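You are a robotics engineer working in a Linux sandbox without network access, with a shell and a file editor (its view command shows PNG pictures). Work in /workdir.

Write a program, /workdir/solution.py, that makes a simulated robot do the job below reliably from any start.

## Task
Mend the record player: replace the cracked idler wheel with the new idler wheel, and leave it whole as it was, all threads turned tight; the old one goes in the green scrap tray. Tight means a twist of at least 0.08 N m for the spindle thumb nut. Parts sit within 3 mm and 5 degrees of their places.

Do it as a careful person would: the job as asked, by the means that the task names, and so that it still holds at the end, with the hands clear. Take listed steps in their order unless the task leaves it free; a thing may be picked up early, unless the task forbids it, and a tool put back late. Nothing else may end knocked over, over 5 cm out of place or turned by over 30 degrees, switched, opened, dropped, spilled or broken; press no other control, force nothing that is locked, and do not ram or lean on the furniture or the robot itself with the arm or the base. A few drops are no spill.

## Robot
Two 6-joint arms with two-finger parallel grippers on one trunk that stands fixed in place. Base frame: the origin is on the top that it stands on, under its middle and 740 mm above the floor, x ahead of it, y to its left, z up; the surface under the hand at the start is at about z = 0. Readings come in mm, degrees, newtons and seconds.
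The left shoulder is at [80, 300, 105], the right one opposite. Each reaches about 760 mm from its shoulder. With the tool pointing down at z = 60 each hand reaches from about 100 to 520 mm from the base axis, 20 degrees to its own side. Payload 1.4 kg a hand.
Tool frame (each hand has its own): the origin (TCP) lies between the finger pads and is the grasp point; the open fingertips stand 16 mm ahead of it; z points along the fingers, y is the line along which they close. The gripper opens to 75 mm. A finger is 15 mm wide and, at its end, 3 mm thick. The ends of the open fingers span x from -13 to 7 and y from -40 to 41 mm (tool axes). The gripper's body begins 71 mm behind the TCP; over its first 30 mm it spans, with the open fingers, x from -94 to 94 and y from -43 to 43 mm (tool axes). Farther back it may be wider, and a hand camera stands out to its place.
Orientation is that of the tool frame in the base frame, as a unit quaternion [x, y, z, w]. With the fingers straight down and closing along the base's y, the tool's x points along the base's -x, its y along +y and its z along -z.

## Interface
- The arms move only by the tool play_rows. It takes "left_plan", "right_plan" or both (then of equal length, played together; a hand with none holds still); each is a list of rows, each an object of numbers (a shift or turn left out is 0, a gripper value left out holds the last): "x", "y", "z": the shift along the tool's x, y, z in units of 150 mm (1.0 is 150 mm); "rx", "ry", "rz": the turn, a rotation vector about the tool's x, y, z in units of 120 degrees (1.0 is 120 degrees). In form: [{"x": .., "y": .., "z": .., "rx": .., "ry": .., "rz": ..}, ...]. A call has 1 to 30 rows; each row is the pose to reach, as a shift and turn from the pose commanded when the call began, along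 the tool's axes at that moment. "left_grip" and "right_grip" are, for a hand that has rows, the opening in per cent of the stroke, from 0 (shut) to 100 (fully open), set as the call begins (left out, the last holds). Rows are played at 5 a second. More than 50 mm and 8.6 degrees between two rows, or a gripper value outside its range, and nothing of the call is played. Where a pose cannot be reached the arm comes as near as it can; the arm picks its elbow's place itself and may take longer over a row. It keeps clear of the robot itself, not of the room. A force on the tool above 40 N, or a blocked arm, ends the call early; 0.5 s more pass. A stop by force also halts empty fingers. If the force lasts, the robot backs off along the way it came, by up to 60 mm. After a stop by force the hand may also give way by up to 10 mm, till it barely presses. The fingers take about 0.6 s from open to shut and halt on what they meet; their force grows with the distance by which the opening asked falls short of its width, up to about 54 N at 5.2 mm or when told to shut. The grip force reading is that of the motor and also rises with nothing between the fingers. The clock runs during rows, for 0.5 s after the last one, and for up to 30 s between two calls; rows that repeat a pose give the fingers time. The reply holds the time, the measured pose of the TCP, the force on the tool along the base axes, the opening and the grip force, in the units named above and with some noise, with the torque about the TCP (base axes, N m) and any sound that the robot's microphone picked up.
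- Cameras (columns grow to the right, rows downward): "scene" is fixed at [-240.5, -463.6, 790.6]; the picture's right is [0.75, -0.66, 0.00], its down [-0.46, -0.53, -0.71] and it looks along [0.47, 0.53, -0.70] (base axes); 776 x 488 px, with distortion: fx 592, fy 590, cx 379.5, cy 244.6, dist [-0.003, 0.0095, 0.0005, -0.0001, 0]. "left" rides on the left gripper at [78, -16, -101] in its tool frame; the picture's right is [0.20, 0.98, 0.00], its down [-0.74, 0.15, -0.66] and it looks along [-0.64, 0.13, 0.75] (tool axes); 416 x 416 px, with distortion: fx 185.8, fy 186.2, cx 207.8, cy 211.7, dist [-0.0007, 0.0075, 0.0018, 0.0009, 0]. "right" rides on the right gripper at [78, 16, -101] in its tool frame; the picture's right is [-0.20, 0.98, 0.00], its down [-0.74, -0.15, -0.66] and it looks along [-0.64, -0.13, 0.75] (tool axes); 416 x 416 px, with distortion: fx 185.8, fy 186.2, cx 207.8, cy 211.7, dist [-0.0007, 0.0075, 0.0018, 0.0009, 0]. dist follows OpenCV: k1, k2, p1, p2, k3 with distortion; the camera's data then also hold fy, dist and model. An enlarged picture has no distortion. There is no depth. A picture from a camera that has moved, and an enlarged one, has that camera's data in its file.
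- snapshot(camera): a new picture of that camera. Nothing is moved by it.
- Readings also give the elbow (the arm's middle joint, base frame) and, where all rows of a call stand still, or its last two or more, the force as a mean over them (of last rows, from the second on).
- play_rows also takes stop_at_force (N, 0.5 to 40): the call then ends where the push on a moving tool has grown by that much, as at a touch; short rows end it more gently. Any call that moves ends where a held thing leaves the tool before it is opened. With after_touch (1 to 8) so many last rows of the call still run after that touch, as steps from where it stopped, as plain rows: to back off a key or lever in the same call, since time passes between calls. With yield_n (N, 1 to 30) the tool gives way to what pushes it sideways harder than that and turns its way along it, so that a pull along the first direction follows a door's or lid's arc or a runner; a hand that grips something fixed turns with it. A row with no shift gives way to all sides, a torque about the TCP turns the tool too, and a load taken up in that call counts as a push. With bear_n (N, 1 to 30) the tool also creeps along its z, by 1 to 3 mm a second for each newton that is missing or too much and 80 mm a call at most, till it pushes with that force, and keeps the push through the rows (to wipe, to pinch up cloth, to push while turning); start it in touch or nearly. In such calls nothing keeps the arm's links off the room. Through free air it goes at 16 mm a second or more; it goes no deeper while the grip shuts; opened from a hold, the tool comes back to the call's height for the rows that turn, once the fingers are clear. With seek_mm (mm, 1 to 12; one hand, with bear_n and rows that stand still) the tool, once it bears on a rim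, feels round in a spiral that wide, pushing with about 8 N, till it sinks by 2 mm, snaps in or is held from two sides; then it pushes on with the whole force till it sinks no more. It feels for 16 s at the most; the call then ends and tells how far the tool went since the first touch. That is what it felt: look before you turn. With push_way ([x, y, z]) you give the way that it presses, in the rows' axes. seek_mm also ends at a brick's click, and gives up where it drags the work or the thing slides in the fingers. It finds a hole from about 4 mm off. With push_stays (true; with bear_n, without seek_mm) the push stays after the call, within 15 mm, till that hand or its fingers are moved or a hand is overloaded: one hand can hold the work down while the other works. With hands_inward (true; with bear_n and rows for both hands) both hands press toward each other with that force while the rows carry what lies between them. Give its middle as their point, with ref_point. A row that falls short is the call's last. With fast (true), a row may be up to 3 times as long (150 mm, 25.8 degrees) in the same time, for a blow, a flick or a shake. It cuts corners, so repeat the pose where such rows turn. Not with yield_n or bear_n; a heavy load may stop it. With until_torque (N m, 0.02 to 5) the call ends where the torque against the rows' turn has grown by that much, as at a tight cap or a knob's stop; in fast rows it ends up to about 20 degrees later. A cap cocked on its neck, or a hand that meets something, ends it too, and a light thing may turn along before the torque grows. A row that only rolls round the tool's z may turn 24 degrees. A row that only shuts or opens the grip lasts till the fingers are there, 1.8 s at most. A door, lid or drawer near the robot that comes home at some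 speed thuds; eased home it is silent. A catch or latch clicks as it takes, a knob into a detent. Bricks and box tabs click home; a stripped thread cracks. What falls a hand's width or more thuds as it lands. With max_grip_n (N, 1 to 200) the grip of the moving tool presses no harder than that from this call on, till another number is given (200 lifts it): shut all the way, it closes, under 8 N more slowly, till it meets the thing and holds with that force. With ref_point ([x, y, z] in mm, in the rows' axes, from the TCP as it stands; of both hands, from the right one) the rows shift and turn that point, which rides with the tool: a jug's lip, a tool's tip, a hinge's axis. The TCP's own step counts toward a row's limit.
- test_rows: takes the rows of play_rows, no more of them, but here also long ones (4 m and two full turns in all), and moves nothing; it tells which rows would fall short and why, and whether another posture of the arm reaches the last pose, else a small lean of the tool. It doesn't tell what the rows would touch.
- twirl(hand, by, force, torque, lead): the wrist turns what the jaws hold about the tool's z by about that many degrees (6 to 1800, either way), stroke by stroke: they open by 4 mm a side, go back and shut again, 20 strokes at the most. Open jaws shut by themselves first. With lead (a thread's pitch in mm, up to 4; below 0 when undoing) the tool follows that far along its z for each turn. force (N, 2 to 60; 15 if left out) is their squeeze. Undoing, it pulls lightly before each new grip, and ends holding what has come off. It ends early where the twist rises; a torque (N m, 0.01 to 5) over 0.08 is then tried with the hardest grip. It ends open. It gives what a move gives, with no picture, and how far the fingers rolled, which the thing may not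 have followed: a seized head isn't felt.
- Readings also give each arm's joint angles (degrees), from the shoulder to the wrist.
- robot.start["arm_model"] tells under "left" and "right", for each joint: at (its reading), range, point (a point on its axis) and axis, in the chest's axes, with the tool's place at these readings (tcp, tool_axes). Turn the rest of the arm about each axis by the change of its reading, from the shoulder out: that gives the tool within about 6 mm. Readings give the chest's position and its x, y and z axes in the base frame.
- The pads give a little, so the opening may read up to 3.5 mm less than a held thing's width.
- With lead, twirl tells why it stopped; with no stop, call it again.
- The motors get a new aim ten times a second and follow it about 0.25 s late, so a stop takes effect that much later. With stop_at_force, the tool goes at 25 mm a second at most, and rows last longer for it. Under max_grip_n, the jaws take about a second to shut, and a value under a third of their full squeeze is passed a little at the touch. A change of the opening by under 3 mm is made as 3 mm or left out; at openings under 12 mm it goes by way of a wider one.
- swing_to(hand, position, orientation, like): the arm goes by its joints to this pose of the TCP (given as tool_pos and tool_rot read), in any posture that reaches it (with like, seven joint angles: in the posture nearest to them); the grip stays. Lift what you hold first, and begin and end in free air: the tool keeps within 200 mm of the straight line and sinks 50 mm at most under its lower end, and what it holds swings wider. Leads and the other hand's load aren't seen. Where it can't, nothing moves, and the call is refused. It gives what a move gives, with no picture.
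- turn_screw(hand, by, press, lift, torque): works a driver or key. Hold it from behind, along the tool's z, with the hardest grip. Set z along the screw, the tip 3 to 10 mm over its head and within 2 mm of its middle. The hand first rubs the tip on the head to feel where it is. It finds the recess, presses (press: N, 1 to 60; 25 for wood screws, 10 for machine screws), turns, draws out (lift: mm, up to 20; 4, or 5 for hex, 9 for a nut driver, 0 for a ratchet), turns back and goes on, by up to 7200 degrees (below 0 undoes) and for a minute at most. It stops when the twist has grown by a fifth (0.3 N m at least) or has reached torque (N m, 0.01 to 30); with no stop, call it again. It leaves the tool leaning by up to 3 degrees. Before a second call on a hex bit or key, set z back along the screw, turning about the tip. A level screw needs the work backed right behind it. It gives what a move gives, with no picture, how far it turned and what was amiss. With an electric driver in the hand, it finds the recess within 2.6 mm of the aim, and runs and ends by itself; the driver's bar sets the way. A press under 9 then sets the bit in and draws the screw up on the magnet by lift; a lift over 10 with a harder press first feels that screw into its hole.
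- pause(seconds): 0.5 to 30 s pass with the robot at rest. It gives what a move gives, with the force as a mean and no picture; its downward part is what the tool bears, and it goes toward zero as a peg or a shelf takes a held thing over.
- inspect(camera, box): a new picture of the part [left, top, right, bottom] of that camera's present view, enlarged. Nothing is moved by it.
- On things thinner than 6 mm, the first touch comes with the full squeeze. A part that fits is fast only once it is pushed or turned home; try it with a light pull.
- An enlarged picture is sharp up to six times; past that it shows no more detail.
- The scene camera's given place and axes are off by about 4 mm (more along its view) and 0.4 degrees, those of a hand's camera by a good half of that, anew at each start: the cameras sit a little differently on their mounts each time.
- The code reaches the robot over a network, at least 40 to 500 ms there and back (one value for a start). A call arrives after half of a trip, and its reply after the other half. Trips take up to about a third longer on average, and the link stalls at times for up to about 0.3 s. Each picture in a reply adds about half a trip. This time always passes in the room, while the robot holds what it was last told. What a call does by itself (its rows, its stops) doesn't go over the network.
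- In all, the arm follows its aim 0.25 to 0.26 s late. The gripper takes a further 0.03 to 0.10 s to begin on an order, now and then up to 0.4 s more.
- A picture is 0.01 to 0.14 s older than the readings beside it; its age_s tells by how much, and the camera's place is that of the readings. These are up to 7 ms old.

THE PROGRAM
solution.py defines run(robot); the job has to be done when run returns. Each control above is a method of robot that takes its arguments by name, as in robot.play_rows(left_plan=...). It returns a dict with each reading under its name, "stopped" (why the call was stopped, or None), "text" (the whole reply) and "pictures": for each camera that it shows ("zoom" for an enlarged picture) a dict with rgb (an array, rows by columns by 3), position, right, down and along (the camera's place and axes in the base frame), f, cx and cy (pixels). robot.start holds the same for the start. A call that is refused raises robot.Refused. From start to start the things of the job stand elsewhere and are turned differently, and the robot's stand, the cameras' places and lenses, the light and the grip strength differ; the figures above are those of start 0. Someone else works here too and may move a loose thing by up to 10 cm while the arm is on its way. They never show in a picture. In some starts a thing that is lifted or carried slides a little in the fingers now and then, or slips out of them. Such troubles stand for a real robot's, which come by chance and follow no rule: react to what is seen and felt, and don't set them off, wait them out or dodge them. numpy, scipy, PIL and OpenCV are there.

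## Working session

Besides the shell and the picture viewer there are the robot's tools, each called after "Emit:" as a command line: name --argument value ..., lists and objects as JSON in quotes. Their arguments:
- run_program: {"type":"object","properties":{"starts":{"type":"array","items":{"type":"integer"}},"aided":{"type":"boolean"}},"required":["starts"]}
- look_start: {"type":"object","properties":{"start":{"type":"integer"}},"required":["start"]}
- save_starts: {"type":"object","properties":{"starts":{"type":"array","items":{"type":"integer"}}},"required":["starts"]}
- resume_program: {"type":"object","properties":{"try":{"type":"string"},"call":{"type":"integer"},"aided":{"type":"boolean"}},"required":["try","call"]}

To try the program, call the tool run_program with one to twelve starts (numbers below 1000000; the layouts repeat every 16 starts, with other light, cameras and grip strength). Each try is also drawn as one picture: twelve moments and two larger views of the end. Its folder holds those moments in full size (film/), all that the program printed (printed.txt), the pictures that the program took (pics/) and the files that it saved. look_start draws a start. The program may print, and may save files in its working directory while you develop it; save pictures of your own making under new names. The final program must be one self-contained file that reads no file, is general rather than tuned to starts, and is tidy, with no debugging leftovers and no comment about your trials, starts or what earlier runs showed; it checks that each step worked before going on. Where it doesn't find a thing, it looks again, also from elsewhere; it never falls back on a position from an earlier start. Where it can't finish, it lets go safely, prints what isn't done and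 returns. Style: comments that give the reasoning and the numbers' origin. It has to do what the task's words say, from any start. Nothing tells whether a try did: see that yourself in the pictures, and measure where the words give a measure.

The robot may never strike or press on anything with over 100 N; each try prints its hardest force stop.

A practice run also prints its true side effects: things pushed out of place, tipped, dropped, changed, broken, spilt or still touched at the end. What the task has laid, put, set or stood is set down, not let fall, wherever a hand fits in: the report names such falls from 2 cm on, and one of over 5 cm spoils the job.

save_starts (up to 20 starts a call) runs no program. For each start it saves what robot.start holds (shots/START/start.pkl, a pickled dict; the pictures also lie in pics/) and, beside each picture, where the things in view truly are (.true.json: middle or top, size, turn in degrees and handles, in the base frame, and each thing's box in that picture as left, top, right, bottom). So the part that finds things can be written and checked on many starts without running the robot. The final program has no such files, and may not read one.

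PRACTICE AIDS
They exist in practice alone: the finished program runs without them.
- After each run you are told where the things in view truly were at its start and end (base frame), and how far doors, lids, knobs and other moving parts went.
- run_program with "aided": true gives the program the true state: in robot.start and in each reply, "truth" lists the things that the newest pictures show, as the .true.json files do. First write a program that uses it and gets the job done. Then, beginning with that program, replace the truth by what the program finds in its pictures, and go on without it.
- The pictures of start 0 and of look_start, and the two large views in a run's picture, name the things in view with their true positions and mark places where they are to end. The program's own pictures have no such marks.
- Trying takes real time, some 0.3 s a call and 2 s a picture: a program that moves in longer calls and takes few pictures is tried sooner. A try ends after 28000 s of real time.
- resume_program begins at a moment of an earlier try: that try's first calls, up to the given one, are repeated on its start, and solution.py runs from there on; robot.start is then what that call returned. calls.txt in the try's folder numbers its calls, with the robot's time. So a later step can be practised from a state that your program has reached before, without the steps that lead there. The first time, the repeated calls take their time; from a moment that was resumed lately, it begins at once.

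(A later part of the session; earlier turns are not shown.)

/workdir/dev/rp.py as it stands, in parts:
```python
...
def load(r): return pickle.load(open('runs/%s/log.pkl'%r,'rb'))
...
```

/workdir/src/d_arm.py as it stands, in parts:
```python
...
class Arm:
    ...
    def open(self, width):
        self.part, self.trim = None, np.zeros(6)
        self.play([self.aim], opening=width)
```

```bash
cd /workdir && cat src/f_job.py
```

```text
# ------------------------------------------------------------------------------ the job

STROKE_ROLL = 100  # the wrist rolls 118 degrees either way; the rest is for its errors
TIGHT = 0.2        # N m: well over the 0.08 asked for, since friction blurs the reading by 0.07
PARKING = {"left": (240, 270), "right": (160, -130)}  # open bench on each arm's side of the player


class Job(Bench):
    """The steps of the repair.  Each can be begun again from whatever a setback left."""

    # ---- taking and putting down

    def grasp_pose(self, part, yaw, lean):
        angle = np.radians(abs(lean))
        lowest = FINGERTIP * np.cos(angle) + 7 * np.sin(angle)  # leaning dips a corner of the fingertip
        return frame(*part.pose[:3, 3]) @ frame(z=part.tips + lowest) @ hand_frame(yaw, lean)

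    def close_on(self, arm, part, force):
        arm.shut(force)
        LOG("shut", part.name, arm.width) #dev
        if not part.width - 4.5 < arm.width < part.width + 2:
            raise Setback(f"the fingers did not close on the {part.name}")

    def confirm(self, arm, thing, search=12):
        if not self.locate(arm, thing, search):
            raise Setback(f"the {thing.name} is not where it was")

    def grip(self, arm, part):
        """Grips a part where it rests, and measures how it is held."""
        opening = min(STROKE, part.width + 18)
        if not part.mounted:
            self.find(arm, part)
        # Close to the arm's foot there is room only for a hand that leans back toward it.
        for lean in (part.lean, part.lean - 10, part.lean - 20, part.lean + 10):
            pose = self.best_turn(arm, lambda yaw: self.grasp_pose(part, yaw, lean), opening, but=part)
            if pose is not None:
                break
        else:
            raise Trouble(f"the {part.name} is out of reach")
        yaw = arm.outward(pose) + arm.roll(pose)
        self.travel(arm, raised(pose, 30), opening)
        self.confirm(arm, part, search=20)
        arm.move(raised(self.grasp_pose(part, yaw, lean), 12), step=10)
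        self.confirm(arm, part)
        for _ in range(4):
            arm.approach(self.grasp_pose(part, yaw, lean))
            self.confirm(arm, part)
            gap = arm.gap(arm.pose, self.grasp_pose(part, yaw, lean))
            LOG("reach", gap) #dev
            if norm(gap[:2]) < 1.5 and abs(gap[2]) < 1.2:
                break
        self.close_on(arm, part, part.squeeze)
        # While it still rests, its height is known, so one picture fixes how it is held.
        self.locate(arm, part, search=6)
        self.take_up(arm, part)

    def take_up(self, arm, part):
        arm.part, arm.hold, arm.trim = part, inv(arm.pose) @ part.pose, np.zeros(6)
        part.pose, part.mounted = None, False
        LOG("  hold", (inv(arm.hold))[:3, 3]) #dev

    def height_of_load(self, arm):
        return (arm.pose @ arm.hold)[2, 3]

    def pick(self, part):
        """Has a part in its hand, lifted clear of its pin.  Returns that arm."""
        arm = self.arms[part.side]
        if arm.part is not part:
            self.grip(arm, part)
            self.lift(arm)
        return arm

    def lift(self, arm):
        part, start, height = arm.part, arm.pose, self.height_of_load(arm)
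        on_pin = norm((start @ arm.hold - self.on_pin(part, 0))[:2, 3]) < 5 and height > DECK_Z
        rise = max(part.entry + 10 - height if on_pin else 0, 15)
        arm.move(raised(start, rise), step=5)
        LOG("lifted %.1f of %.1f" % (self.height_of_load(arm) - height, rise), arm.reply.get("heard")) #dev

    def load_at(self, arm, place, yaw):
        """The tool's pose that has the load upright at a place."""
        heading = bearing(inv(arm.hold)[:3, 1]) - 90
        return frame(*place, yaw - heading) @ inv(arm.hold)

    def bring(self, arm, place, above):
        """Carries the load over a place.  Returns a yaw with room to let go there, or None."""
        arm.offset = arm.surveyed  # what the last look added to that holds only where it was taken
        pose = self.best_turn(arm, lambda yaw: self.load_at(arm, place, yaw), arm.part.width + 12)
        if pose is None:
            return None
        self.travel(arm, raised(pose, above))
        return arm.outward(pose) + arm.roll(pose)

    def press(self, arm, goal, lag):
        """Lowers the hand toward a goal and past it, until it is held `lag` mm behind its command.

        The arm is a spring of about 0.8 N/mm, which tells a touch better than the force readings."""
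        depth = lag + 2
        for _ in range(4):
            arm.move(raised(goal, -depth), step=4)
            behind = arm.pose[2, 3] - (goal[2, 3] - depth)
            LOG("press %.1f" % depth, "behind %.1f" % behind, "load z %.1f" % self.height_of_load(arm), arm.reply.get("heard"), arm.reply[arm.side + "_wrist_force"]) #dev
            if behind > lag:
                return
            depth += lag + 2 - behind
        raise Setback(f"the {arm.part.name} found nothing to rest on")

    def let_go(self, arm):
        part = arm.part
        arm.relax()
        pose = arm.pose @ arm.hold
        arm.open(part.width + 12)
        part.pose = frame(*pose[:3, 3], bearing(pose[:3, 0]))

    def set_down(self, arm, place, yaw):
        part = arm.part
        self.check_hold(arm)
        goal = self.load_at(arm, place, yaw)
        arm.move(raised(goal, 8), step=12)
        self.press(arm, goal, 4.5)
        self.let_go(arm)
        part.pose[2, 3] = place[2]
        arm.move(raised(arm.pose, 30), step=8)

    def park(self, arm, place):
        yaw = self.bring(arm, place, 20)
        if yaw is None:
            raise Trouble(f"there is no place to put the {arm.part.name} down")
        if place[2] > DECK_Z - 10:
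            self.look(arm)
        self.set_down(arm, place, yaw)

    def free_place(self, arm, radius, taken=()):
        """The roomiest place on the bench before an arm."""
        places = grid((*PARKING[arm.side], 16), 100, 5)
        room = np.min([solid.distance(places) for solid in self.obstacles() + list(taken)], 0) - radius
        # A part may overhang the bench's edge, but its middle keeps well back from it.
        room = np.minimum(room, BENCH_LEFT - 25 - radius / 4 - places[:, 1])
        # Near the arm's foot or the trunk, the hand would meet the robot itself.
        for centre in (arm.pivots[0, :2], (0, 0)):
            room = np.minimum(room, norm(places[:, :2] - centre, axis=1) - 160)
        return places[room.argmax()] * [1, 1, 0]

    # ---- fitting a part on its pin

    def start_on_pin(self, arm, yaw, bite):
        """Gets the load's bore `bite` mm onto its pin."""
        part = arm.part
        # The picture tells least about how far ahead of the camera the load is, so misses try that way.
        for ahead in (0, 0, 1.2, -1.2, 2.2, -2.2):
            def at(height):
                return self.load_at(arm, apply(self.on_pin(part, height, yaw), (ahead, 0, 0)), yaw)

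            self.look(arm)
            self.check_hold(arm)
            for _ in range(5):
                arm.approach(at(part.entry + 4))
                self.look(arm)
                self.check_hold(arm)
                gap = arm.gap(arm.pose @ arm.hold, at(part.entry + 4) @ arm.hold)
                LOG("align", gap) #dev
                if norm(gap[:2]) < 0.8:
                    break
            arm.move(at(part.entry - 8), step=2)
            self.look(arm)
            self.check_hold(arm)
            LOG("entered %.1f" % (part.entry - self.height_of_load(arm)), arm.gap(arm.pose @ arm.hold, at(0) @ arm.hold)[[0, 1, 3, 4]], arm.reply.get("heard")) #dev
            if self.height_of_load(arm) < part.entry - bite:
                return
            arm.move(at(part.entry + 12), step=5)
        raise Setback(f"the {part.name} does not go on")

    def fit_part(self, part, lag, bite):
        """Puts a part on its pin, presses it home with `lag` mm of the arm's spring, and looks."""
        arm, seat = self.arms[part.side], self.on_pin(part, part.seat)[:3, 3]
        if not part.mounted:
            yaw = self.bring(self.pick(part), seat, part.entry + 14 - part.seat)
            if yaw is None:
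                self.park(arm, self.free_place(arm, part.radius))
                raise Setback(f"the {part.name} needs another grip")
            self.start_on_pin(arm, yaw, bite)
        elif part.pose[2, 3] > part.seat + 1.5:
            self.grip(arm, part)
            yaw = arm.outward(arm.pose) + arm.roll(arm.pose)
        else:
            return
        self.press(arm, self.load_at(arm, seat, yaw), lag)
        self.let_go(arm)
        arm.move(raised(arm.pose, 15), step=8)
        if not self.is_on_pin(arm, part, [part.pose[2, 3]]) or part.pose[2, 3] > part.seat + 1.5:
            raise Setback(f"the {part.name} is not home")
        LOG("seated %.1f" % (part.pose[2, 3] - part.seat)) #dev
        part.pose = self.on_pin(part, part.seat)

    # ---- the thumb nut

    def nut_pose(self, roll, rise=0):
        return raised(self.grasp_pose(self.nut, self.arms["left"].outward(self.nut.pose) + roll, 0), rise)

    def grip_nut(self, roll):
        """Rolls the open hand round to one end of a stroke and grips the nut on the spindle."""
        arm, nut = self.arms["left"], self.nut
        arm.play([arm.aim] + arm.aims_through([self.nut_pose(roll, 7)], turn=24), opening=44, fast=True)
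        for _ in range(3):
            arm.approach(self.nut_pose(roll))
            if not self.is_on_pin(arm, nut, [nut.pose[2, 3]]):
                nut.mounted = False
                raise Setback("the thumb nut is not on the spindle")
            gap = arm.gap(arm.pose, self.nut_pose(roll))
            LOG("at nut z %.2f" % nut.pose[2, 3], gap) #dev
            # Any lower and the fingertips would take the platter's hub with them.
            if norm(gap[:2]) < 2 and -2.5 < gap[2] < 2:
                break
        self.close_on(arm, nut, nut.squeeze)

    def unscrew(self):
        arm, nut = self.arms["left"], self.nut
        self.travel(arm, self.nut_pose(-STROKE_ROLL, 25), 44)
        self.look(arm)
        for _ in range(24):
            self.grip_nut(-STROKE_ROLL)
            hold = inv(arm.pose) @ nut.pose
            arm.play(arm.aims_through([self.nut_pose(STROKE_ROLL, 0.5)], turn=20), fast=True)
            if nut.pose[2, 3] < nut.seat + 5:  # the thread is 6 mm long
                continue
            # A pull of some 10 N: a free nut follows it by 9 mm, one on its thread by what the pads give.
            before = arm.pose
            arm.move(raised(before, 11), step=6)
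            LOG("pull %.1f" % (arm.pose[2, 3] - before[2, 3]), arm.reply["left_wrist_force"]) #dev
            if arm.pose[2, 3] - before[2, 3] > 5.5:
                nut.pose = arm.pose @ hold
                self.take_up(arm, nut)
                return self.lift(arm)
            arm.relax()
        raise Trouble("the thumb nut does not come off")

    def screw_on(self):
        arm, nut = self.arms["left"], self.nut
        if not nut.mounted:
            top = self.on_pin(nut, nut.entry + 14)
            yaw = arm.outward(top) + STROKE_ROLL
            self.travel(self.pick(nut), self.load_at(arm, top[:3, 3], yaw))
            self.start_on_pin(arm, yaw, 1.5)
            nut.pose, nut.mounted, arm.part = self.on_pin(nut, self.height_of_load(arm)), True, None
            CHECKPOINT(self, "nut entered") #dev
        else:
            self.travel(arm, self.nut_pose(STROKE_ROLL, 25), 44)
            self.grip_nut(STROKE_ROLL)
        self.turn_home()

    def turn_home(self):
        arm, nut = self.arms["left"], self.nut
        for _ in range(24):
            last_turns = nut.pose[2, 3] < nut.seat + 1.5  # slowly, so that the stop comes in time
            # A push of some 3 N makes the thread catch.
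            aims = arm.aims_through([self.nut_pose(STROKE_ROLL, -3), self.nut_pose(-STROKE_ROLL, -3.5)],
                                    turn=6 if last_turns else 20)
            stopped = arm.play(aims, until_torque=TIGHT, fast=not last_turns)
            LOG("stroke", stopped, "roll %.0f" % arm.roll(arm.pose), arm.reply["left_wrist_torque"], arm.reply["left_wrist_force"], arm.width) #dev
            if stopped and last_turns:
                arm.relax()
                arm.open(44)
                arm.move(raised(arm.pose, 15), step=8)
                self.is_on_pin(arm, nut, [nut.seat])
                LOG("nut z %.2f" % nut.pose[2, 3]) #dev
                return
            arm.relax()
            self.grip_nut(STROKE_ROLL)
        raise Trouble("the thumb nut does not come tight")

    # ---- the steps

    def get_ready(self):
        for arm in self.arms.values():
            arm.swing(arm.solve(arm.home, arm.joints))
            arm.open(STROKE)
            arm.calibrate()
            LOG("mount", untwist(inv(inv(arm.lens.pose) @ arm.forward(Arm(self.robot, arm.side).joints)[0]) @ arm.mount)) #dev
        self.survey()

    def remove_nut(self):
        if self.nut.mounted:
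            self.unscrew()
        arm = self.pick(self.nut)
        for_platter = Solid.drum(self.platter.radius, (0, 40), self.free_place(arm, self.platter.radius))
        self.park(arm, self.free_place(arm, self.nut.radius, [for_platter]))

    def remove_platter(self):
        arm = self.pick(self.platter)
        self.park(arm, self.free_place(arm, self.platter.radius))

    def remove_clip(self):
        # It waits on the deck, from where it cannot fall far, out of the right hand's way.
        arm = self.pick(self.clip)
        self.park(arm, apply(self.player.pose, (-35, -40, DECK_Z)))
        self.travel(arm, arm.home)

    def scrap_old_wheel(self):
        arm = self.arms["right"]
        if not arm.part:
            self.find(arm, self.tray)
        yaw = self.bring(self.pick(self.old_wheel), apply(self.tray.pose, (0, 0, TRAY_FLOOR)), 40)
        self.confirm(arm, self.tray, search=25)
        self.set_down(arm, apply(self.tray.pose, (0, 0, TRAY_FLOOR)), yaw)

    def fit_new_wheel(self):
        self.fit_part(self.new_wheel, 5, 3.5)
        self.travel(self.arms["right"], self.arms["right"].home)

    def fit_clip(self):
        self.fit_part(self.clip, 22, 1.5)

    def fit_platter(self):
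        self.fit_part(self.platter, 5, 3.5)

    def withdraw(self):
        for arm in self.arms.values():
            self.travel(arm, arm.home)

    def mend(self, first=0):
        steps = [self.get_ready, self.remove_nut, self.remove_platter, self.remove_clip, self.scrap_old_wheel,
                 self.fit_new_wheel, self.fit_clip, self.fit_platter, self.screw_on, self.withdraw]
        for index, step in list(enumerate(steps))[first:]:
            CHECKPOINT(self, index) #dev
            try:
                step()
            except Setback as setback:
                if "another grip" not in str(setback):
                    raise
                step()


def run(robot):
    Job(robot).mend()
```

```bash
cd /workdir; ls dev runs; cat dev/mk.sh; cat dev/lg.sh; cat dev/fo.py; cat dev/rp.py; cat dev/sub.py; nproc
```

```text
dev:
b.sh
ba.py
ct.py
e1.py
e2.py
e3.py
e4.py
e5.py
e6.py
e7.py
e8.py
e9.py
fk_test.py
fo.py
g1.py
g10.py
g11.py
g2.py
g3.py
g4.py
g5.py
g6.py
g7.py
g8.py
g9.py
hd.py
kin0.py
lg.sh
lib0.py
mk.sh
mont.py
rp.py
sub.py
t1.py
t2.py
t3.py
t4.py
t5.py
t6.py
vis0.py
wrap.py
x1.py
zm.py

runs:
002_start0
003_start0
004_start0
004_start15
004_start9
005_start0
006_start0
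006_start1
006_start2
006_start4
006_start5
006_start6
006_start7
006_start9
007_start0
008_start0
009_start0
010_start0
011_start0
012_start0
013_start0
013_start2
013_start9
014_start0
014_start2
014_start9
015_start9
016_start9
017_start0
017_start2
017_start4
017_start9
018_start0
018_start2
018_start4
018_start9
# usage: mk.sh [RUN CALL [experiment.py]] | mk.sh final
cd /workdir
if [ "$1" = final ]; then cat src/[a-z]_*.py | grep -v '#dev$' > solution.py
else cat src/[a-z]_*.py dev/wrap.py > solution.py
  if [ -n "$1" ] && [ "$1" != - ]; then echo "RESUME = ('$1', $2)" >> solution.py; else echo "RESUME = None" >> solution.py; fi
  if [ -n "$3" ]; then cat dev/$3 >> solution.py; fi
fi
python3 -m py_compile solution.py; date
# lg.sh RUN from_call to_call [extra grep -v pattern]
awk -v a=$2 -v b=${3:-99999} '$1+0>=a && $1+0<=b && $2 ~ /s$/' /workdir/runs/$1/log.txt | grep -v "${4:-zzzz}" | sed 's/array//g; s/  */ /g; s/\[ /[/g; s/ \]/]/g; s/share //; s/measure/m/' | cut -c1-${W:-140}
# overlay logged fits: fo.py cols RUN:call[,call..] ...
import sys
exec(open('/workdir/dev/ba.py').read()); exec(open('src/c_things.py').read()); exec(open('src/d_arm.py').read())
PARTS={p.name:p for p in make_parts()}
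def pic(L,n): return Picture(L['calls'][n][2]['pictures']['zoom'])
def edges_of(f):
    eye=inv(f['T'])[:3,3]
    if f['tag'].startswith('player'):
        E=deck_outline(eye)
        for p,s in zip(PARTS.values(),f['state']):
            if s and p.name not in('thumb nut','idler clip'):
                pl=np.array([*p.pin,p.seat]); E+=[a+np.vstack([pl,np.zeros((3,3))]) for a in p.outline(eye-pl)]
        return np.vstack(E)
    if f['name']=='scrap tray': return np.vstack(tray_outline(eye))
    return np.vstack(PARTS[f['name']].outline(eye))
if __name__=='__main__':
    ims=[]; cols=int(sys.argv[1])
    for a in sys.argv[2:]:
        r,cs=a.split(':'); L=load(r)
        for c in cs.split(','):
            fs=[f for f in L['fits'] if f['call']==int(c.rstrip('r'))]
            p=pic(L,int(c.rstrip('r'))) ; 
            if c.endswith('r') or not fs: im=cv2.resize(list(L['calls'][int(c.rstrip('r'))][2]['pictures'].values())[-1]['rgb'],None,fx=1.2,fy=1.2,interpolation=cv2.INTER_CUBIC)
            else:
                f=fs[-1]; im=overlay(p,f['T'],edges_of(f),[s.moved(f['mount']) for s in hand_solids(f['w'])])
            im=cv2.resize(im,(500,500),interpolation=cv2.INTER_AREA); cv2.putText(im,r[:3]+r[9:]+':'+c,(4,16),0,.5,(255,255,0)); ims.append(im)
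    save(ims,cols)
# offline replay: exec this, then job=replay(RUN[,checkpoint call]) ; recorded replies are fed in order
import os,pickle,glob,sys,traceback,copy; os.chdir('/workdir')
for _f in sorted(glob.glob('src/[a-z]_*.py')): exec(compile(open(_f).read(),_f,'exec'))
np.set_printoptions(precision=2,suppress=True,linewidth=200)
def load(r): return pickle.load(open('runs/%s/log.pkl'%r,'rb'))
class End(Exception): pass
_S=dict(n=0,quiet=False)
def LOG(*a,pic=None,**k):
    if not _S['quiet']: print(_S['n'],*a)
def CHECKPOINT(job,tag): pass
class Fake:
    class Refused(Exception): pass
    def __init__(s,L,n,stop): s.L=L; s.start=L['calls'][0][2]; _S['n']=n; s.stop=stop
    def __getattr__(s,name):
        def call(**k):
            _S['n']+=1; n=_S['n']
            if n>=len(s.L['calls']) or n>s.stop or s.L['calls'][n][0]!=name: raise End(n,name)
            return s.L['calls'][n][2]
        return call
def restore(r,n,stop=1e9):
    L=load(r); job=Job(Fake(L,n,stop)); tag,st=L['cp'][n]
    things={t.name:t for t in (job.player,job.tray,*job.parts)}
    for k,v in st['things'].items(): things[k].__dict__.update(v)
    for k,v in st['arms'].items(): job.arms[k].__dict__.update(v); job.arms[k].part=things.get(v['part'])
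    job.__dict__.update(st['job']); return job,tag
def replay(r,n=0,stop=1e9):
    job,tag=restore(r,n,stop)
    try: job.mend(tag)
    except End as e: print('end',e)
    except (Setback,Trouble) as e: print('failed',e)
    return job
def sub(f,pairs):
    f='/workdir/src/'+f; s=open(f).read()
    for a,b in pairs:
        assert s.count(a)==1,(f,a,s.count(a))
        s=s.replace(a,b)
    open(f,'w').write(s)
2
```

```bash
cd /workdir && cat dev/wrap.py dev/t6.py dev/ct.py; sh dev/lg.sh 018_start9 0 60; sh dev/lg.sh 018_start0 0 30;  ls shots | head -30
```

```text
# ---------------------------------------------------------------- development wrapper
import pickle, traceback, copy
np.set_printoptions(precision=2, suppress=True, linewidth=250)
_D = dict(n=0, t=0, calls=[], fits=[], f=None)
def LOG(*a, pic=None, **k):
    if _D['f'] is None: _D['f'] = open('log.txt', 'w')
    print('%d %.0fs' % (_D['n'], _D['t']), *a, file=_D['f'], flush=True)
    if pic is not None: _D['fits'].append(dict(call=_D['n'], tag=a[0].strip(), **k))
def _state(job):
    return dict(arms={s: {k: (v.name if k == 'part' and v else v) for k, v in a.__dict__.items() if k not in ('robot', 'lens')} for s, a in job.arms.items()},
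                things={t.name: {k: v for k, v in t.__dict__.items() if k not in ('outline', 'solids', 'marks') and k in ('pose', 'mounted', 'last', 'upturned')} for t in (job.player, job.tray, *job.parts)},
                job={k: v for k, v in job.__dict__.items() if isinstance(v, (int, float, bool, np.ndarray))})
def CHECKPOINT(job, tag):
    LOG('=== CHECKPOINT', tag)
    _D.setdefault('cp', {})[_D['n']] = (tag, copy.deepcopy(_state(job)))
class _Robot:
    def __init__(s, r, start): s.r = r; s.start = start; s.Refused = r.Refused
    def __getattr__(s, name):
        def call(**k):
            o = getattr(s.r, name)(**k); _D['n'] += 1; _D['t'] = o.get('time_s', _D['t']); _D['calls'].append((name, k, o))
            odd = [l for l in o['text'].split('\n') if l.strip() and not l.startswith(('left_', 'right_', 'chest', 'time_s', 'left joints', 'right joints'))] if name not in ('inspect', 'test_rows') else []
            if odd: LOG('!!', name, odd)
            return o
        return call
_run = run
def run(robot):
    try:
        if RESUME is None:
            _D['calls'].append(('start', {}, robot.start)); _run(_Robot(robot, robot.start))
        else:
            old = pickle.load(open('/workdir/runs/%s/log.pkl' % RESUME[0], 'rb')); n = RESUME[1]
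            _D['n'] = n; _D['calls'] = old['calls'][:n + 1]; _D['cp'] = {k: v for k, v in old['cp'].items() if k <= n}
            job = Job(_Robot(robot, old['calls'][0][2])); tag, st = old['cp'][n]
            things = {t.name: t for t in (job.player, job.tray, *job.parts)}
            for k, v in st['things'].items(): things[k].__dict__.update({a.replace('seated', 'mounted'): b for a, b in v.items()})
            for k, v in st['arms'].items(): job.arms[k].__dict__.update(v); job.arms[k].part = things.get(v['part'])
            job.__dict__.update(st['job'])
            EXPERIMENT(job, tag)
    except Exception:
        LOG(traceback.format_exc()); print(traceback.format_exc()[-200:])
    finally:
        pickle.dump({k: v for k, v in _D.items() if k != 'f'}, open('log.pkl', 'wb'))
def EXPERIMENT(job, tag): job.mend(tag)
exec(open('/workdir/dev/rp.py').read())
for r in ('018_start9','018_start2','018_start4','018_start0'):
  L=load(r); tr={t['name']:t for t in L['calls'][0][2]['truth']}; print(r,tr['turntable platter']['centre'],tr['turntable platter']['yaw'])
  for side in ('left','right'):
    f=[f for f in L['fits'] if L['calls'][f['call']][1]['camera']==side][0]; n=f['call']
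    job=Job(Fake(L,0,0)); arm=job.arms[side]; arm.take(L['calls'][n-1][2]); arm.mount=f['mount']
    p=Picture(L['calls'][n][2]['pictures']['zoom']); view=arm.view; below=arm.pose[:3,3]*[1,1,0]
    hubs=scan(p,view,job.platter,grid(below+[0,0,62],160,4)); print(' ',side,n,[(h[:2,3].round(),round(float(s),2)) for h,s in hubs])
    h=hubs[0][0]; print('    ',[(q[:2,3].round(),round(bearing(q[:3,0])),round(float(s),2)) for q,s in scan(p,view,job.player,grid(h[:3,3]*[1,1,0],16,4),range(0,360,4))])
import sys,pickle,numpy as np
L=pickle.load(open('/workdir/runs/%s/log.pkl'%sys.argv[1],'rb'))['calls']; side=sys.argv[4] if len(sys.argv)>4 else 'left'
for i in range(int(sys.argv[2]),min(len(L),int(sys.argv[3])+1)):
    n,k,o=L[i]
    if n=='inspect': continue
    print(i,n[:5],len(k.get(side+'_plan',[])),{a:(round(b,2) if isinstance(b,float) else b) for a,b in k.items() if 'plan' not in a},o['time_s'],o[side+'_tool_pos'],o[side+'_joint angles'],o[side+'_gripper_width'],o[side+'_grip_force'],o[side+'_wrist_force'],o[side+'_wrist_torque'][2])
0 0s === CHECKPOINT 0
3 2s mount [-2.15 0.89 -1.85 -0.02 -0.06 0.05]
6 6s mount [0.26 -1.37 1.46 -0.12 0.09 0.16]
7 6s scene platter [(([208., 80., 62.]), 0.96), (([44., -28., 62.]), 0.59), (([36., -12., 62.]), 0.49)]
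8 6s turn 0.0 room 12.0
10 11s player left 0.85 [8.62 7.95 1.05 1.65 -0.88 0.83]
10 11s survey [219.45 95.53 -59.17 -0. 0.1 -0.03 -0.91 -1.59 0. 0. 0. 0. 0. 0. 0.] worst 0.8
12 15s player left 0.88 [0.42 1.26 -1.46 1.01 0.03 -0.01]
12 15s survey [221.62 92.16 -60.1 -0. 0.43 -0.59 -1.13 -1.9 -0.92 0. 0. 0. 0. 0. 0.] worst 1.3
14 22s player left 0.94 [0.21 -1.15 0.52 0.03 0.87 -0.16]
14 22s survey [221.84 91.87 -59.44 0. 0.44 -0.56 -1.17 -1.77 -0.2 0. 0. 0. 0. 0. 0.] worst 1.5
16 28s turn 0.0 room 12.0
18 33s player right 0.33 [-12.47 1.14 17.07 -2.09 12.33 1.07]
18 33s player right 0.22 [-0.73 0.11 -2.15 1.88 1.32 2.67]
18 33s player right 0.25 [0.08 -6.28 -11.57 -2.9 -0.3 4.28]
18 33s player right 0.32 [2.26 -1.77 10.47 -3.01 -0.14 0.97]
18 33s player right 0.20 [8.5 -7.17 -5.4 -2.41 2.07 0.04]
18 33s player right 0.14 [5.98 4.17 13.9 0.99 -3.73 -0.13]
19 33s scene record player [(([234., 18., 0.]), 0.47), (([283., -46., 0.]), 0.4), (([230., 35., 0.]), 0.39)]
20 33s turn 0.0 room 12.0
22 47s player right 0.24 [-3.45 -3.01 -1.42 -4.81 0.42 0.95]
22 47s player right 0.19 [0.29 2.74 -5.77 1.86 0.35 0.49]
22 47s player right 0.16 [3.67 -2.94 1.78 2.1 -1.1 -2.22]
22 47s player right 0.16 [-3.5 -0.51 5.96 0.16 -1.05 0.19]
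22 47s player right 0.29 [14.49 -1.67 5.13 4.63 -3. -2.91]
22 47s player right 0.21 [-7.9 -0.03 4.09 0.5 0.52 0.44]
23 47s turn 0.0 room 12.0
25 51s player right 0.40 [21.62 7.43 -12.34 9.15 -1.16 -3.81]
25 51s player right 0.32 [-32.09 -27.52 10.18 -10.23 7.33 -3.16]
25 51s player right 0.69 [12.97 30.41 -3.44 12.36 1.55 -0.21]
25 51s survey [329.15 140.44 -3.53 -25.58 12.33 -14.7 0.54 -1.65 27.91 44.19 31. -40.19 14.99 3.18 54.44] worst 27.2
26 55s !! play_rows ["right hand out of reach, approached as far as the arm can: row 5 (row 5: the arm would meet the robot's body; short by
27 55s player right 0.19 [-21.83 23.89 -0.94 5.65 1.67 -4.49]
27 55s Traceback (most recent call last):
0 0s === CHECKPOINT 0
3 2s mount [-4.3 -2.7 1.38 0.15 -0.03 -0.12]
6 5s mount [1.24 -0.95 0.78 0.08 -0.18 -0.05]
7 5s scene platter [(([264., 104., 62.]), 0.95), (([44., 268., 62.]), 0.55), (([280., 104., 62.]), 0.48)]
8 5s turn 0.0 room 12.0
10 9s player left 0.92 [2.93 -6.74 -0.85 -2.76 -0.49 -1.61]
10 9s survey [271.22 106.43 -97.62 0. -0.09 -0.13 -0.33 2.63 -0.02 0. 0. 0. 0. 0. 0.] worst 1.3
12 13s player left 0.92 [-2.34 0.11 -0.41 0.15 0.04 -0.01]
12 13s survey [272.43 103.31 -96.52 0. 0.55 -0.91 -0.25 2.64 1.08 0. 0. 0. 0. 0. 0.] worst 1.3
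14 19s player left 0.95 [-0.39 -2.03 0.66 0.19 1.04 -0.17]
14 19s survey [273.26 103.21 -95.7 -0. 0.77 -1.1 -0.08 2.87 1.96 0. 0. 0. 0. 0. 0.] worst 1.7
16 24s turn 0.0 room 12.0
18 29s player right 0.85 [-11.72 2.07 9.86 0.61 5.94 -3.21]
18 29s survey [261.86 89.22 -98.75 3.47 1.14 -1.53 -0.02 2.84 2.36 -1.46 1.11 -0.3 4.83 1.55 1.98] worst 2.4
20 32s player right 0.90 [-0.38 -1.37 -0.84 -0.3 -1.27 0.57]
20 32s survey [262.39 90.16 -98.64 3.28 1.07 -1.45 -0.03 2.84 2.28 -1.37 0.95 -0.17 4.54 2. 2.19] worst 2.3
22 37s player right 0.97 [-0.14 -0.3 2.87 0.31 0.72 -0.08]
22 37s survey [262.98 90.7 -98.48 3.12 1.08 -1.45 -0.03 2.84 2.28 -1.25 1.16 -0.32 4.51 2.39 2.17] worst 2.5
23 42s === CHECKPOINT 1
25 48s player left 0.96 [-0.21 -1.07 -0.31 0.05 0.47 -0.25]
28 50s player left 0.96 [0.25 -0.22 0.55 -0.1 0.23 -0.06]
29 50s m thumb nut 0.70 [0.02 -0.02 0.93 0.02 -0. 0.]
29 50s at nut z 103.93 [0.07 1.35 2.47 -0.08 0.13 0.34]
0
1
11
12
13
14
15
2
3
4
5
6
7
8
9
```

View /workdir/start0/pics/000_scene.png

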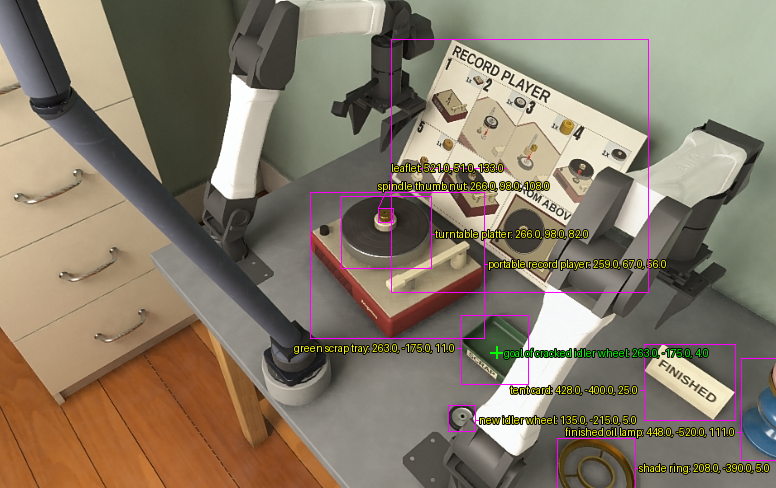

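```bash
cd /workdir && python3 dev/fo.py 4 018_start9:10r,18r 018_start2:10r,18r 018_start4:10r,18r 018_start0:10r,18r; python3 dev/t6.py; sed -n 1,60p dev/ba.py
```

```text
018_start9 [217.0, 95.0, 82.0] -59.0
  left 10 [(array([219., 101.]), 0.93), (array([227., 189.]), 0.4), (array([135., 105.]), 0.39)]
     [(array([223., 113.]), -60, 0.32), (array([235.,  93.]), -148, 0.2), (array([215.,  93.]), 32, 0.19)]
  right 18 [(array([214.,  84.]), 0.96), (array([214., 100.]), 0.59), (array([142., 140.]), 0.54)]
     [(array([198.,  72.]), 88, 0.16), (array([226.,  68.]), -64, 0.16), (array([210.,  92.]), -64, 0.11)]
018_start2 [249.0, 128.0, 82.0] -82.0
  left 10 [(array([248., 119.]), 0.93), (array([264., 119.]), 0.51), (array([336., 103.]), 0.45)]
     [(array([260., 123.]), -88, 0.6), (array([244., 115.]), 8, 0.31), (array([256., 103.]), -84, 0.25)]
  right 18 [(array([251., 108.]), 0.92), (array([247.,  92.]), 0.5), (array([135., 228.]), 0.45)]
     [(array([243.,  92.]), -16, 0.22), (array([239., 108.]), 8, 0.18), (array([255., 116.]), -76, 0.15)]
018_start4 [260.0, 103.0, 82.0] -103.0
  left 10 [(array([258.,  92.]), 0.89), (array([338.,  60.]), 0.57), (array([286.,   8.]), 0.48)]
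     [(array([262.,  88.]), -104, 0.5), (array([266., 108.]), -104, 0.24), (array([250.,  76.]), 76, 0.23)]
  right 18 [(array([260.,  90.]), 0.89), (array([156., 202.]), 0.47), (array([256.,  74.]), 0.43)]
     [(array([256.,  74.]), -104, 0.27), (array([252.,  90.]), 72, 0.22), (array([264., 102.]), -104, 0.14)]
018_start0 [266.0, 98.0, 82.0] -96.0
  left 10 [(array([262., 104.]), 0.96), (array([342.,  92.]), 0.47), (array([294.,  28.]), 0.44)]
     [(array([258., 100.]), -96, 0.45), (array([246.,  88.]), 84, 0.18), (array([258., 120.]), -96, 0.16)]
  right 18 [(array([262., 130.]), 0.71), (array([258., 114.]), 0.56), (array([274., 154.]), 0.51)]
     [(array([258., 126.]), -92, 0.38), (array([262., 142.]), -92, 0.32), (array([246., 114.]), 0, 0.21)]
import os,pickle; os.chdir('/workdir')
exec(open('src/a_geometry.py').read()); exec(open('src/b_vision.py').read())
np.set_printoptions(precision=2,suppress=True,linewidth=200)
def load(r): return pickle.load(open('runs/%s/log.pkl'%r,'rb'))
def visible(p,T,E,bl):
    s=apply(T,E[:,0]); m=(s[:,2]>20)&p.shows(p.pixels(s))
    for b in bl: m&=~b.hides(s,np.zeros(3))
    return m
def bundle(views,model,P,free,reaches=(5,3,3),spread=(20,20,20,5,5,5),verbose=True):
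    """views: dict(p=[pictures],T,bl); model(P,eye,view)->list of edge arrays (fixed counts for a given eye)"""
    from scipy.optimize import least_squares
    for v in views: v.setdefault('T0',v['T'])
    for reach in reaches:
        obs=[]
        for v in views:
            eye=inv(v['T'])[:3,3]; Es=model(P,eye,v); E=np.vstack(Es); K=np.concatenate([[k]*len(e) for k,e in enumerate(Es)]); o=[]
            for p in v['p']:
                m=visible(p,v['T'],E,v['bl'])
                if m.any(): o.append((p,m,*match(p,v['T'],E[m],reach)))
            obs.append((eye,K,o))
        def res(P,v,T,ob):
            E=np.vstack(model(P,ob[0],v))[:,0]
            return np.concatenate([((p.pixels(apply(T,E[m]))-f)*n).sum(1) for p,m,f,n,w in ob[2]])
        for it in range(3):
            n=len(free); H=np.eye(n+6*len(views))*1e-3; g=np.zeros(len(H))
            for i,(v,ob) in enumerate(zip(views,obs)):
                r=res(P,v,v['T'],ob); J=[(res({**P,k:P[k]+1e-3},v,v['T'],ob)-r)/1e-3 if len(res({**P,k:P[k]+1e-3},v,v['T'],ob))==len(r) else 0*r for k in free]+[(res(P,v,v['T']@twist(s),ob)-r)/.01 for s in .01*np.eye(6)]
                J=np.array(J).T; w=np.concatenate([o[4] for o in ob[2]])/(1+(r/(reach/3 if it==0 else .6))**2)**2
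                ix=np.r_[0:n,n+6*i:n+6*i+6]; H[np.ix_(ix,ix)]+=J.T@(J*w[:,None]); g[ix]+=J.T@(w*r)
                S=1/np.square(v.get('spread',spread)); H[ix[n:],ix[n:]]+=S; g[ix[n:]]+=S*untwist(inv(v['T0'])@v['T'])
            d=-np.linalg.solve(H,g)
            P={**P,**{k:P[k]+d[j] for j,k in enumerate(free)}}
            for i,v in enumerate(views): v['T']=v['T']@twist(d[n+6*i:n+6*i+6])
    sd=np.sqrt(np.diag(inv(H)))*.3
    print(' '.join('%s=%.2f(%.2f)'%(k,P[k],sd[j]) for j,k in enumerate(free)))
    if verbose:
      for v,ob in zip(views,obs):
        r=res(P,v,v['T'],ob); K=np.concatenate([ob[1][o[1]] for o in ob[2]]); w=np.concatenate([o[4] for o in ob[2]])
        print(v['id'],' '.join('%d:%d/%d%+.1f'%(k,((K==k)&(w>0)&(abs(r)<1)).sum(),(K==k).sum(),np.median(r[K==k])) for k in np.unique(K)))
    return P
def overlay(p,T,E,bl,k=2,reach=3):
    im=cv2.resize(p.image.clip(0,255).astype(np.uint8),None,fx=k,fy=k,interpolation=cv2.INTER_CUBIC); E=E[visible(p,T,E,bl)]
    if len(E):
      f,n,w=match(p,T,E,reach); uv=p.pixels(apply(T,E[:,0]))
      for u,a,b,c in zip(uv,f,n,w): cv2.circle(im,tuple(np.round(((u+.5)*k-.5)*16).astype(int)),7*k,(0,255,0) if c>0 and abs((u-a)@b)<1 else (255,0,255),-1,cv2.LINE_AA,4)
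    return im
def save(ims,cols=2,f='m.png'):
    ims=list(ims)
    while len(ims)%cols: ims.append(ims[0]*0)
    cv2.imwrite(f,np.vstack([np.hstack(ims[i:i+cols]) for i in range(0,len(ims),cols)])[...,::-1])
def fingers(w,pad=1.5):
    out=[Solid([(x,s*(w/2+y),z) for z,xs,ys in ((16+pad,(-6-pad,7+pad),(-pad,3+pad)),(-62,(-72-pad,8+pad),(-pad,28+pad)),(-75,(-72-pad,8+pad),(-pad,28+pad))) for x in xs for y in ys]) for s in (1,-1)]
    return out+[Solid.box((-90,8),(-52,52),(-58,-150))]
```

View /workdir/m.png

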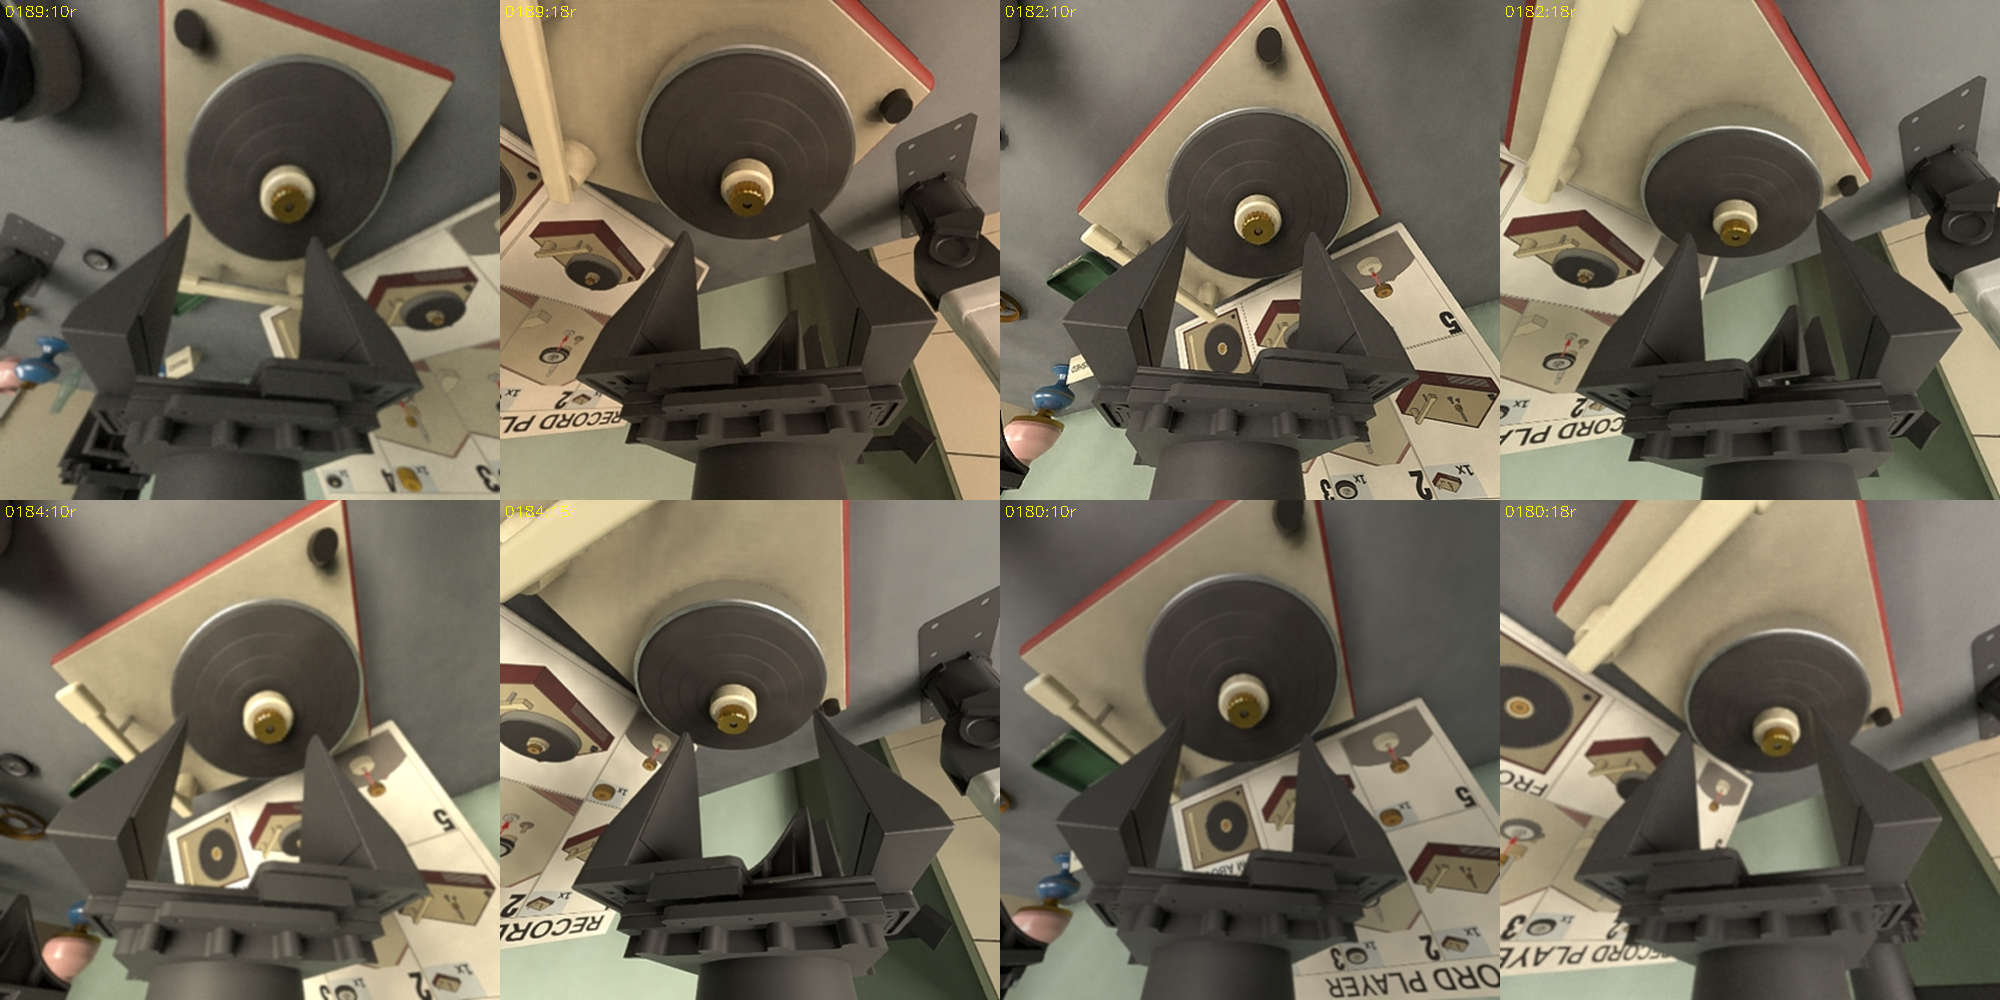

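```bash
cd /workdir && sh dev/lg.sh 018_start4 398 500 'player left\|hold\|turn' | head -70; python3 - <<'E'
import pickle
L=pickle.load(open('/workdir/runs/018_start4/log.pkl','rb'))
last={}
for i,(n,k,o) in enumerate(L['calls']):
    for t in o.get('truth',[]) or []:
        c=t.get('centre')
        if c is None: continue
        if t['name'] in last and max(abs(a-b) for a,b in zip(c,last[t['name']]))>8 and 'nut' in t['name']: print(i,t['name'],c)
        last[t['name']]=c
E
```

```text
398 428s m platter 0.92 [-0.57 0.32 -0.01 -0.33 -0.18 0.]
398 428s seated 0.5
398 428s === CHECKPOINT 8
401 432s find thumb nut [329.48 230.33 0.] [(([323., 230., 0.]), 1.0), (([488., 131., 0.]), 1.0), (([335., 239., 0.]), 0.66)]
402 432s m thumb nut 0.51 [4.76 2.14 -3.27 -0.11 -0.34 0.]
403 432s m thumb nut 0.34 [1.94 -1.18 -0.35 -0.03 0.03 -0.]
404 432s m thumb nut 0.23 [-5.27 -5.51 0.22 -0.03 -0.01 0.]
405 432s scene thumb nut [(([316., 246., 0.]), 1.0), (([235., -156., 4.]), 0.96), (([226., -354., 0.]), 0.9)]
408 435s find thumb nut [316. 246. 0.] [(([325., 231., 0.]), 1.0), (([337., 240., 0.]), 0.82), (([364., 171., 0.]), 0.67)]
409 435s m thumb nut 0.59 [3.93 3.22 -1.17 -0.09 -0.3 -0.]
410 435s m thumb nut 0.50 [-7.95 -5.82 -1.73 -0.02 -0.24 0.]
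411 435s m thumb nut 0.00 [0. 0. 0. -0. -0. 0.]
414 440s find thumb nut [235. -156. 4.] [(([256., -174., 12.]), 0.95), (([346., -75., 0.]), 0.36), (([289., -51., 58.]), 0.34)]
415 440s m thumb nut 0.33 [-0.16 1.91 0.57 -0.04 0.01 0.]
418 442s find thumb nut [226. -354. 0.] [(([262., -411., 0.]), 0.76), (([256., -426., 0.]), 0.65), (([265., -396., 0.]), 0.62)]
419 442s m thumb nut 0.12 [1.74 2.5 -0.06 0.06 0.02 -0.]
420 442s m thumb nut 0.11 [-1.75 -0.79 -0.25 0.04 0.02 -0.]
421 442s m thumb nut 0.12 [-0.12 -1.05 0.31 -0. -0. 0.]
424 446s find thumb nut [240 90 0] [(([327., 234., 0.]), 1.0), (([342., 237., 0.]), 0.9), (([159., 117., 58.]), 0.39)]
425 446s m thumb nut 0.53 [3.47 0.33 1.72 0.25 0.14 0.]
426 446s m thumb nut 0.28 [-7.97 -4.31 0.5 0. -0.06 -0.]
429 449s find thumb nut [250 230 0] [(([322., 233., 0.]), 1.0), (([337., 233., 0.]), 0.98), (([175., 209., 0.]), 0.53)]
430 449s m thumb nut 0.42 [6.12 0.11 -0.43 -0.04 0.12 0.]
431 449s m thumb nut 0.46 [-8.45 0.11 -0.08 -0. -0.08 -0.]
432 449s m thumb nut 0.40 [2.17 -5.27 -0.12 0. 0.02 -0.]
435 452s find thumb nut [270 330 0] [(([324., 228., 0.]), 1.0), (([336., 237., 0.]), 0.8), (([285., 411., 0.]), 0.64)]
436 452s m thumb nut 0.60 [1.94 5.06 0.14 -0.07 0.06 0.]
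439 457s m thumb nut 0.77 [1.69 -1.99 -2.38 0.14 0.2 -0.]
441 458s m thumb nut 0.81 [0.73 0.13 -0.17 0.09 0.19 -0.]
443 460s m thumb nut 0.78 [0.36 -0.32 -0.07 0.02 0.16 -0.]
443 460s reach [1.07 0.11 2.2 -0.11 -0.17 -0.01]
445 462s m thumb nut 0.86 [0.27 1.14 -0.02 -0.05 0.1 -0.]
445 462s reach [0.65 0.34 1.36 0.04 0.15 -0.24]
447 464s m thumb nut 0.83 [-0.32 0.28 0.14 -0. 0.07 -0.]
447 464s reach [-0.11 0.18 -0.91 0.1 0.1 0.07]
448 465s shut thumb nut 24.2
449 465s m thumb nut 0.76 [-0.76 -1.73 2.55 -0.1 0.1 -0.]
450 467s lifted 13.3 of 15.0 None
453 470s m thumb nut 0.71 [-0.1 -0.09 0.14 0.11 0.02 0.]
456 472s m thumb nut 0.62 [-0.02 -0.03 0.07 0.07 0.04 -0.]
456 472s align [-0.69 -1.31 -0.39 0.06 -0.07 -0.09]
459 474s m thumb nut 0.65 [0.03 -0.02 -0.05 0.04 0.05 0.]
459 474s align [-1.38 0.06 2.06 -0.45 -0.39 0.01]
462 477s m thumb nut 0.69 [0.02 0.09 -0.03 -0.01 0.04 -0.]
462 477s align [1.26 0.48 -0.63 -0.02 0.2 0.22]
465 479s m thumb nut 0.67 [-0.01 0.01 -0.03 0.02 0.03 -0.]
465 479s align [1.48 0.79 -0.24 -0.11 -0.14 0.21]
468 481s m thumb nut 0.66 [-0.03 0.01 0.01 0.03 0.02 -0.]
468 481s align [0.19 -0.3 0.1 -0.16 -0.21 -0.12]
471 483s m thumb nut 0.68 [0.02 0.01 -0.08 0. 0.05 -0.]
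471 483s entered -1.5 [0.56 -0.42 0.92 0.36] None
474 485s m thumb nut 0.70 [-0.45 -0.6 -0.49 0.07 -0.09 0.]
477 487s m thumb nut 0.67 [-0.03 -0.02 0.05 0.03 -0.01 0.]
477 487s align [-0.34 -0.44 0.21 0.09 0.35 -0.04]
480 490s m thumb nut 0.72 [-0.13 0.13 -0.27 -0.22 0.23 -0.]
480 490s entered 2.2 [-0.77 0.75 0.62 0.3] None
480 490s === CHECKPOINT nut entered
481 494s stroke None roll -96 [-0.1, -0.15, 0.07] [0.7, -1.3, 0.7] 22.2
486 499s m thumb nut 0.39 [0.04 -0.01 -1.13 0. 0.02 0.]
486 499s Traceback (most recent call last):
123 spindle thumb nut [260.0, 104.0, 130.0]
124 spindle thumb nut [259.0, 105.0, 143.0]
126 spindle thumb nut [342.0, 227.0, 25.0]
128 spindle thumb nut [341.0, 227.0, 13.0]
450 spindle thumb nut [340.0, 227.0, 18.0]
451 spindle thumb nut [265.0, 101.0, 131.0]
454 spindle thumb nut [261.0, 106.0, 120.0]
```

```bash
cd /workdir && python3 dev/fo.py 4 018_start4:402,402r,409,430,447,447r,468,468r,480,480r,486,486r
```

```text
(no output)
```

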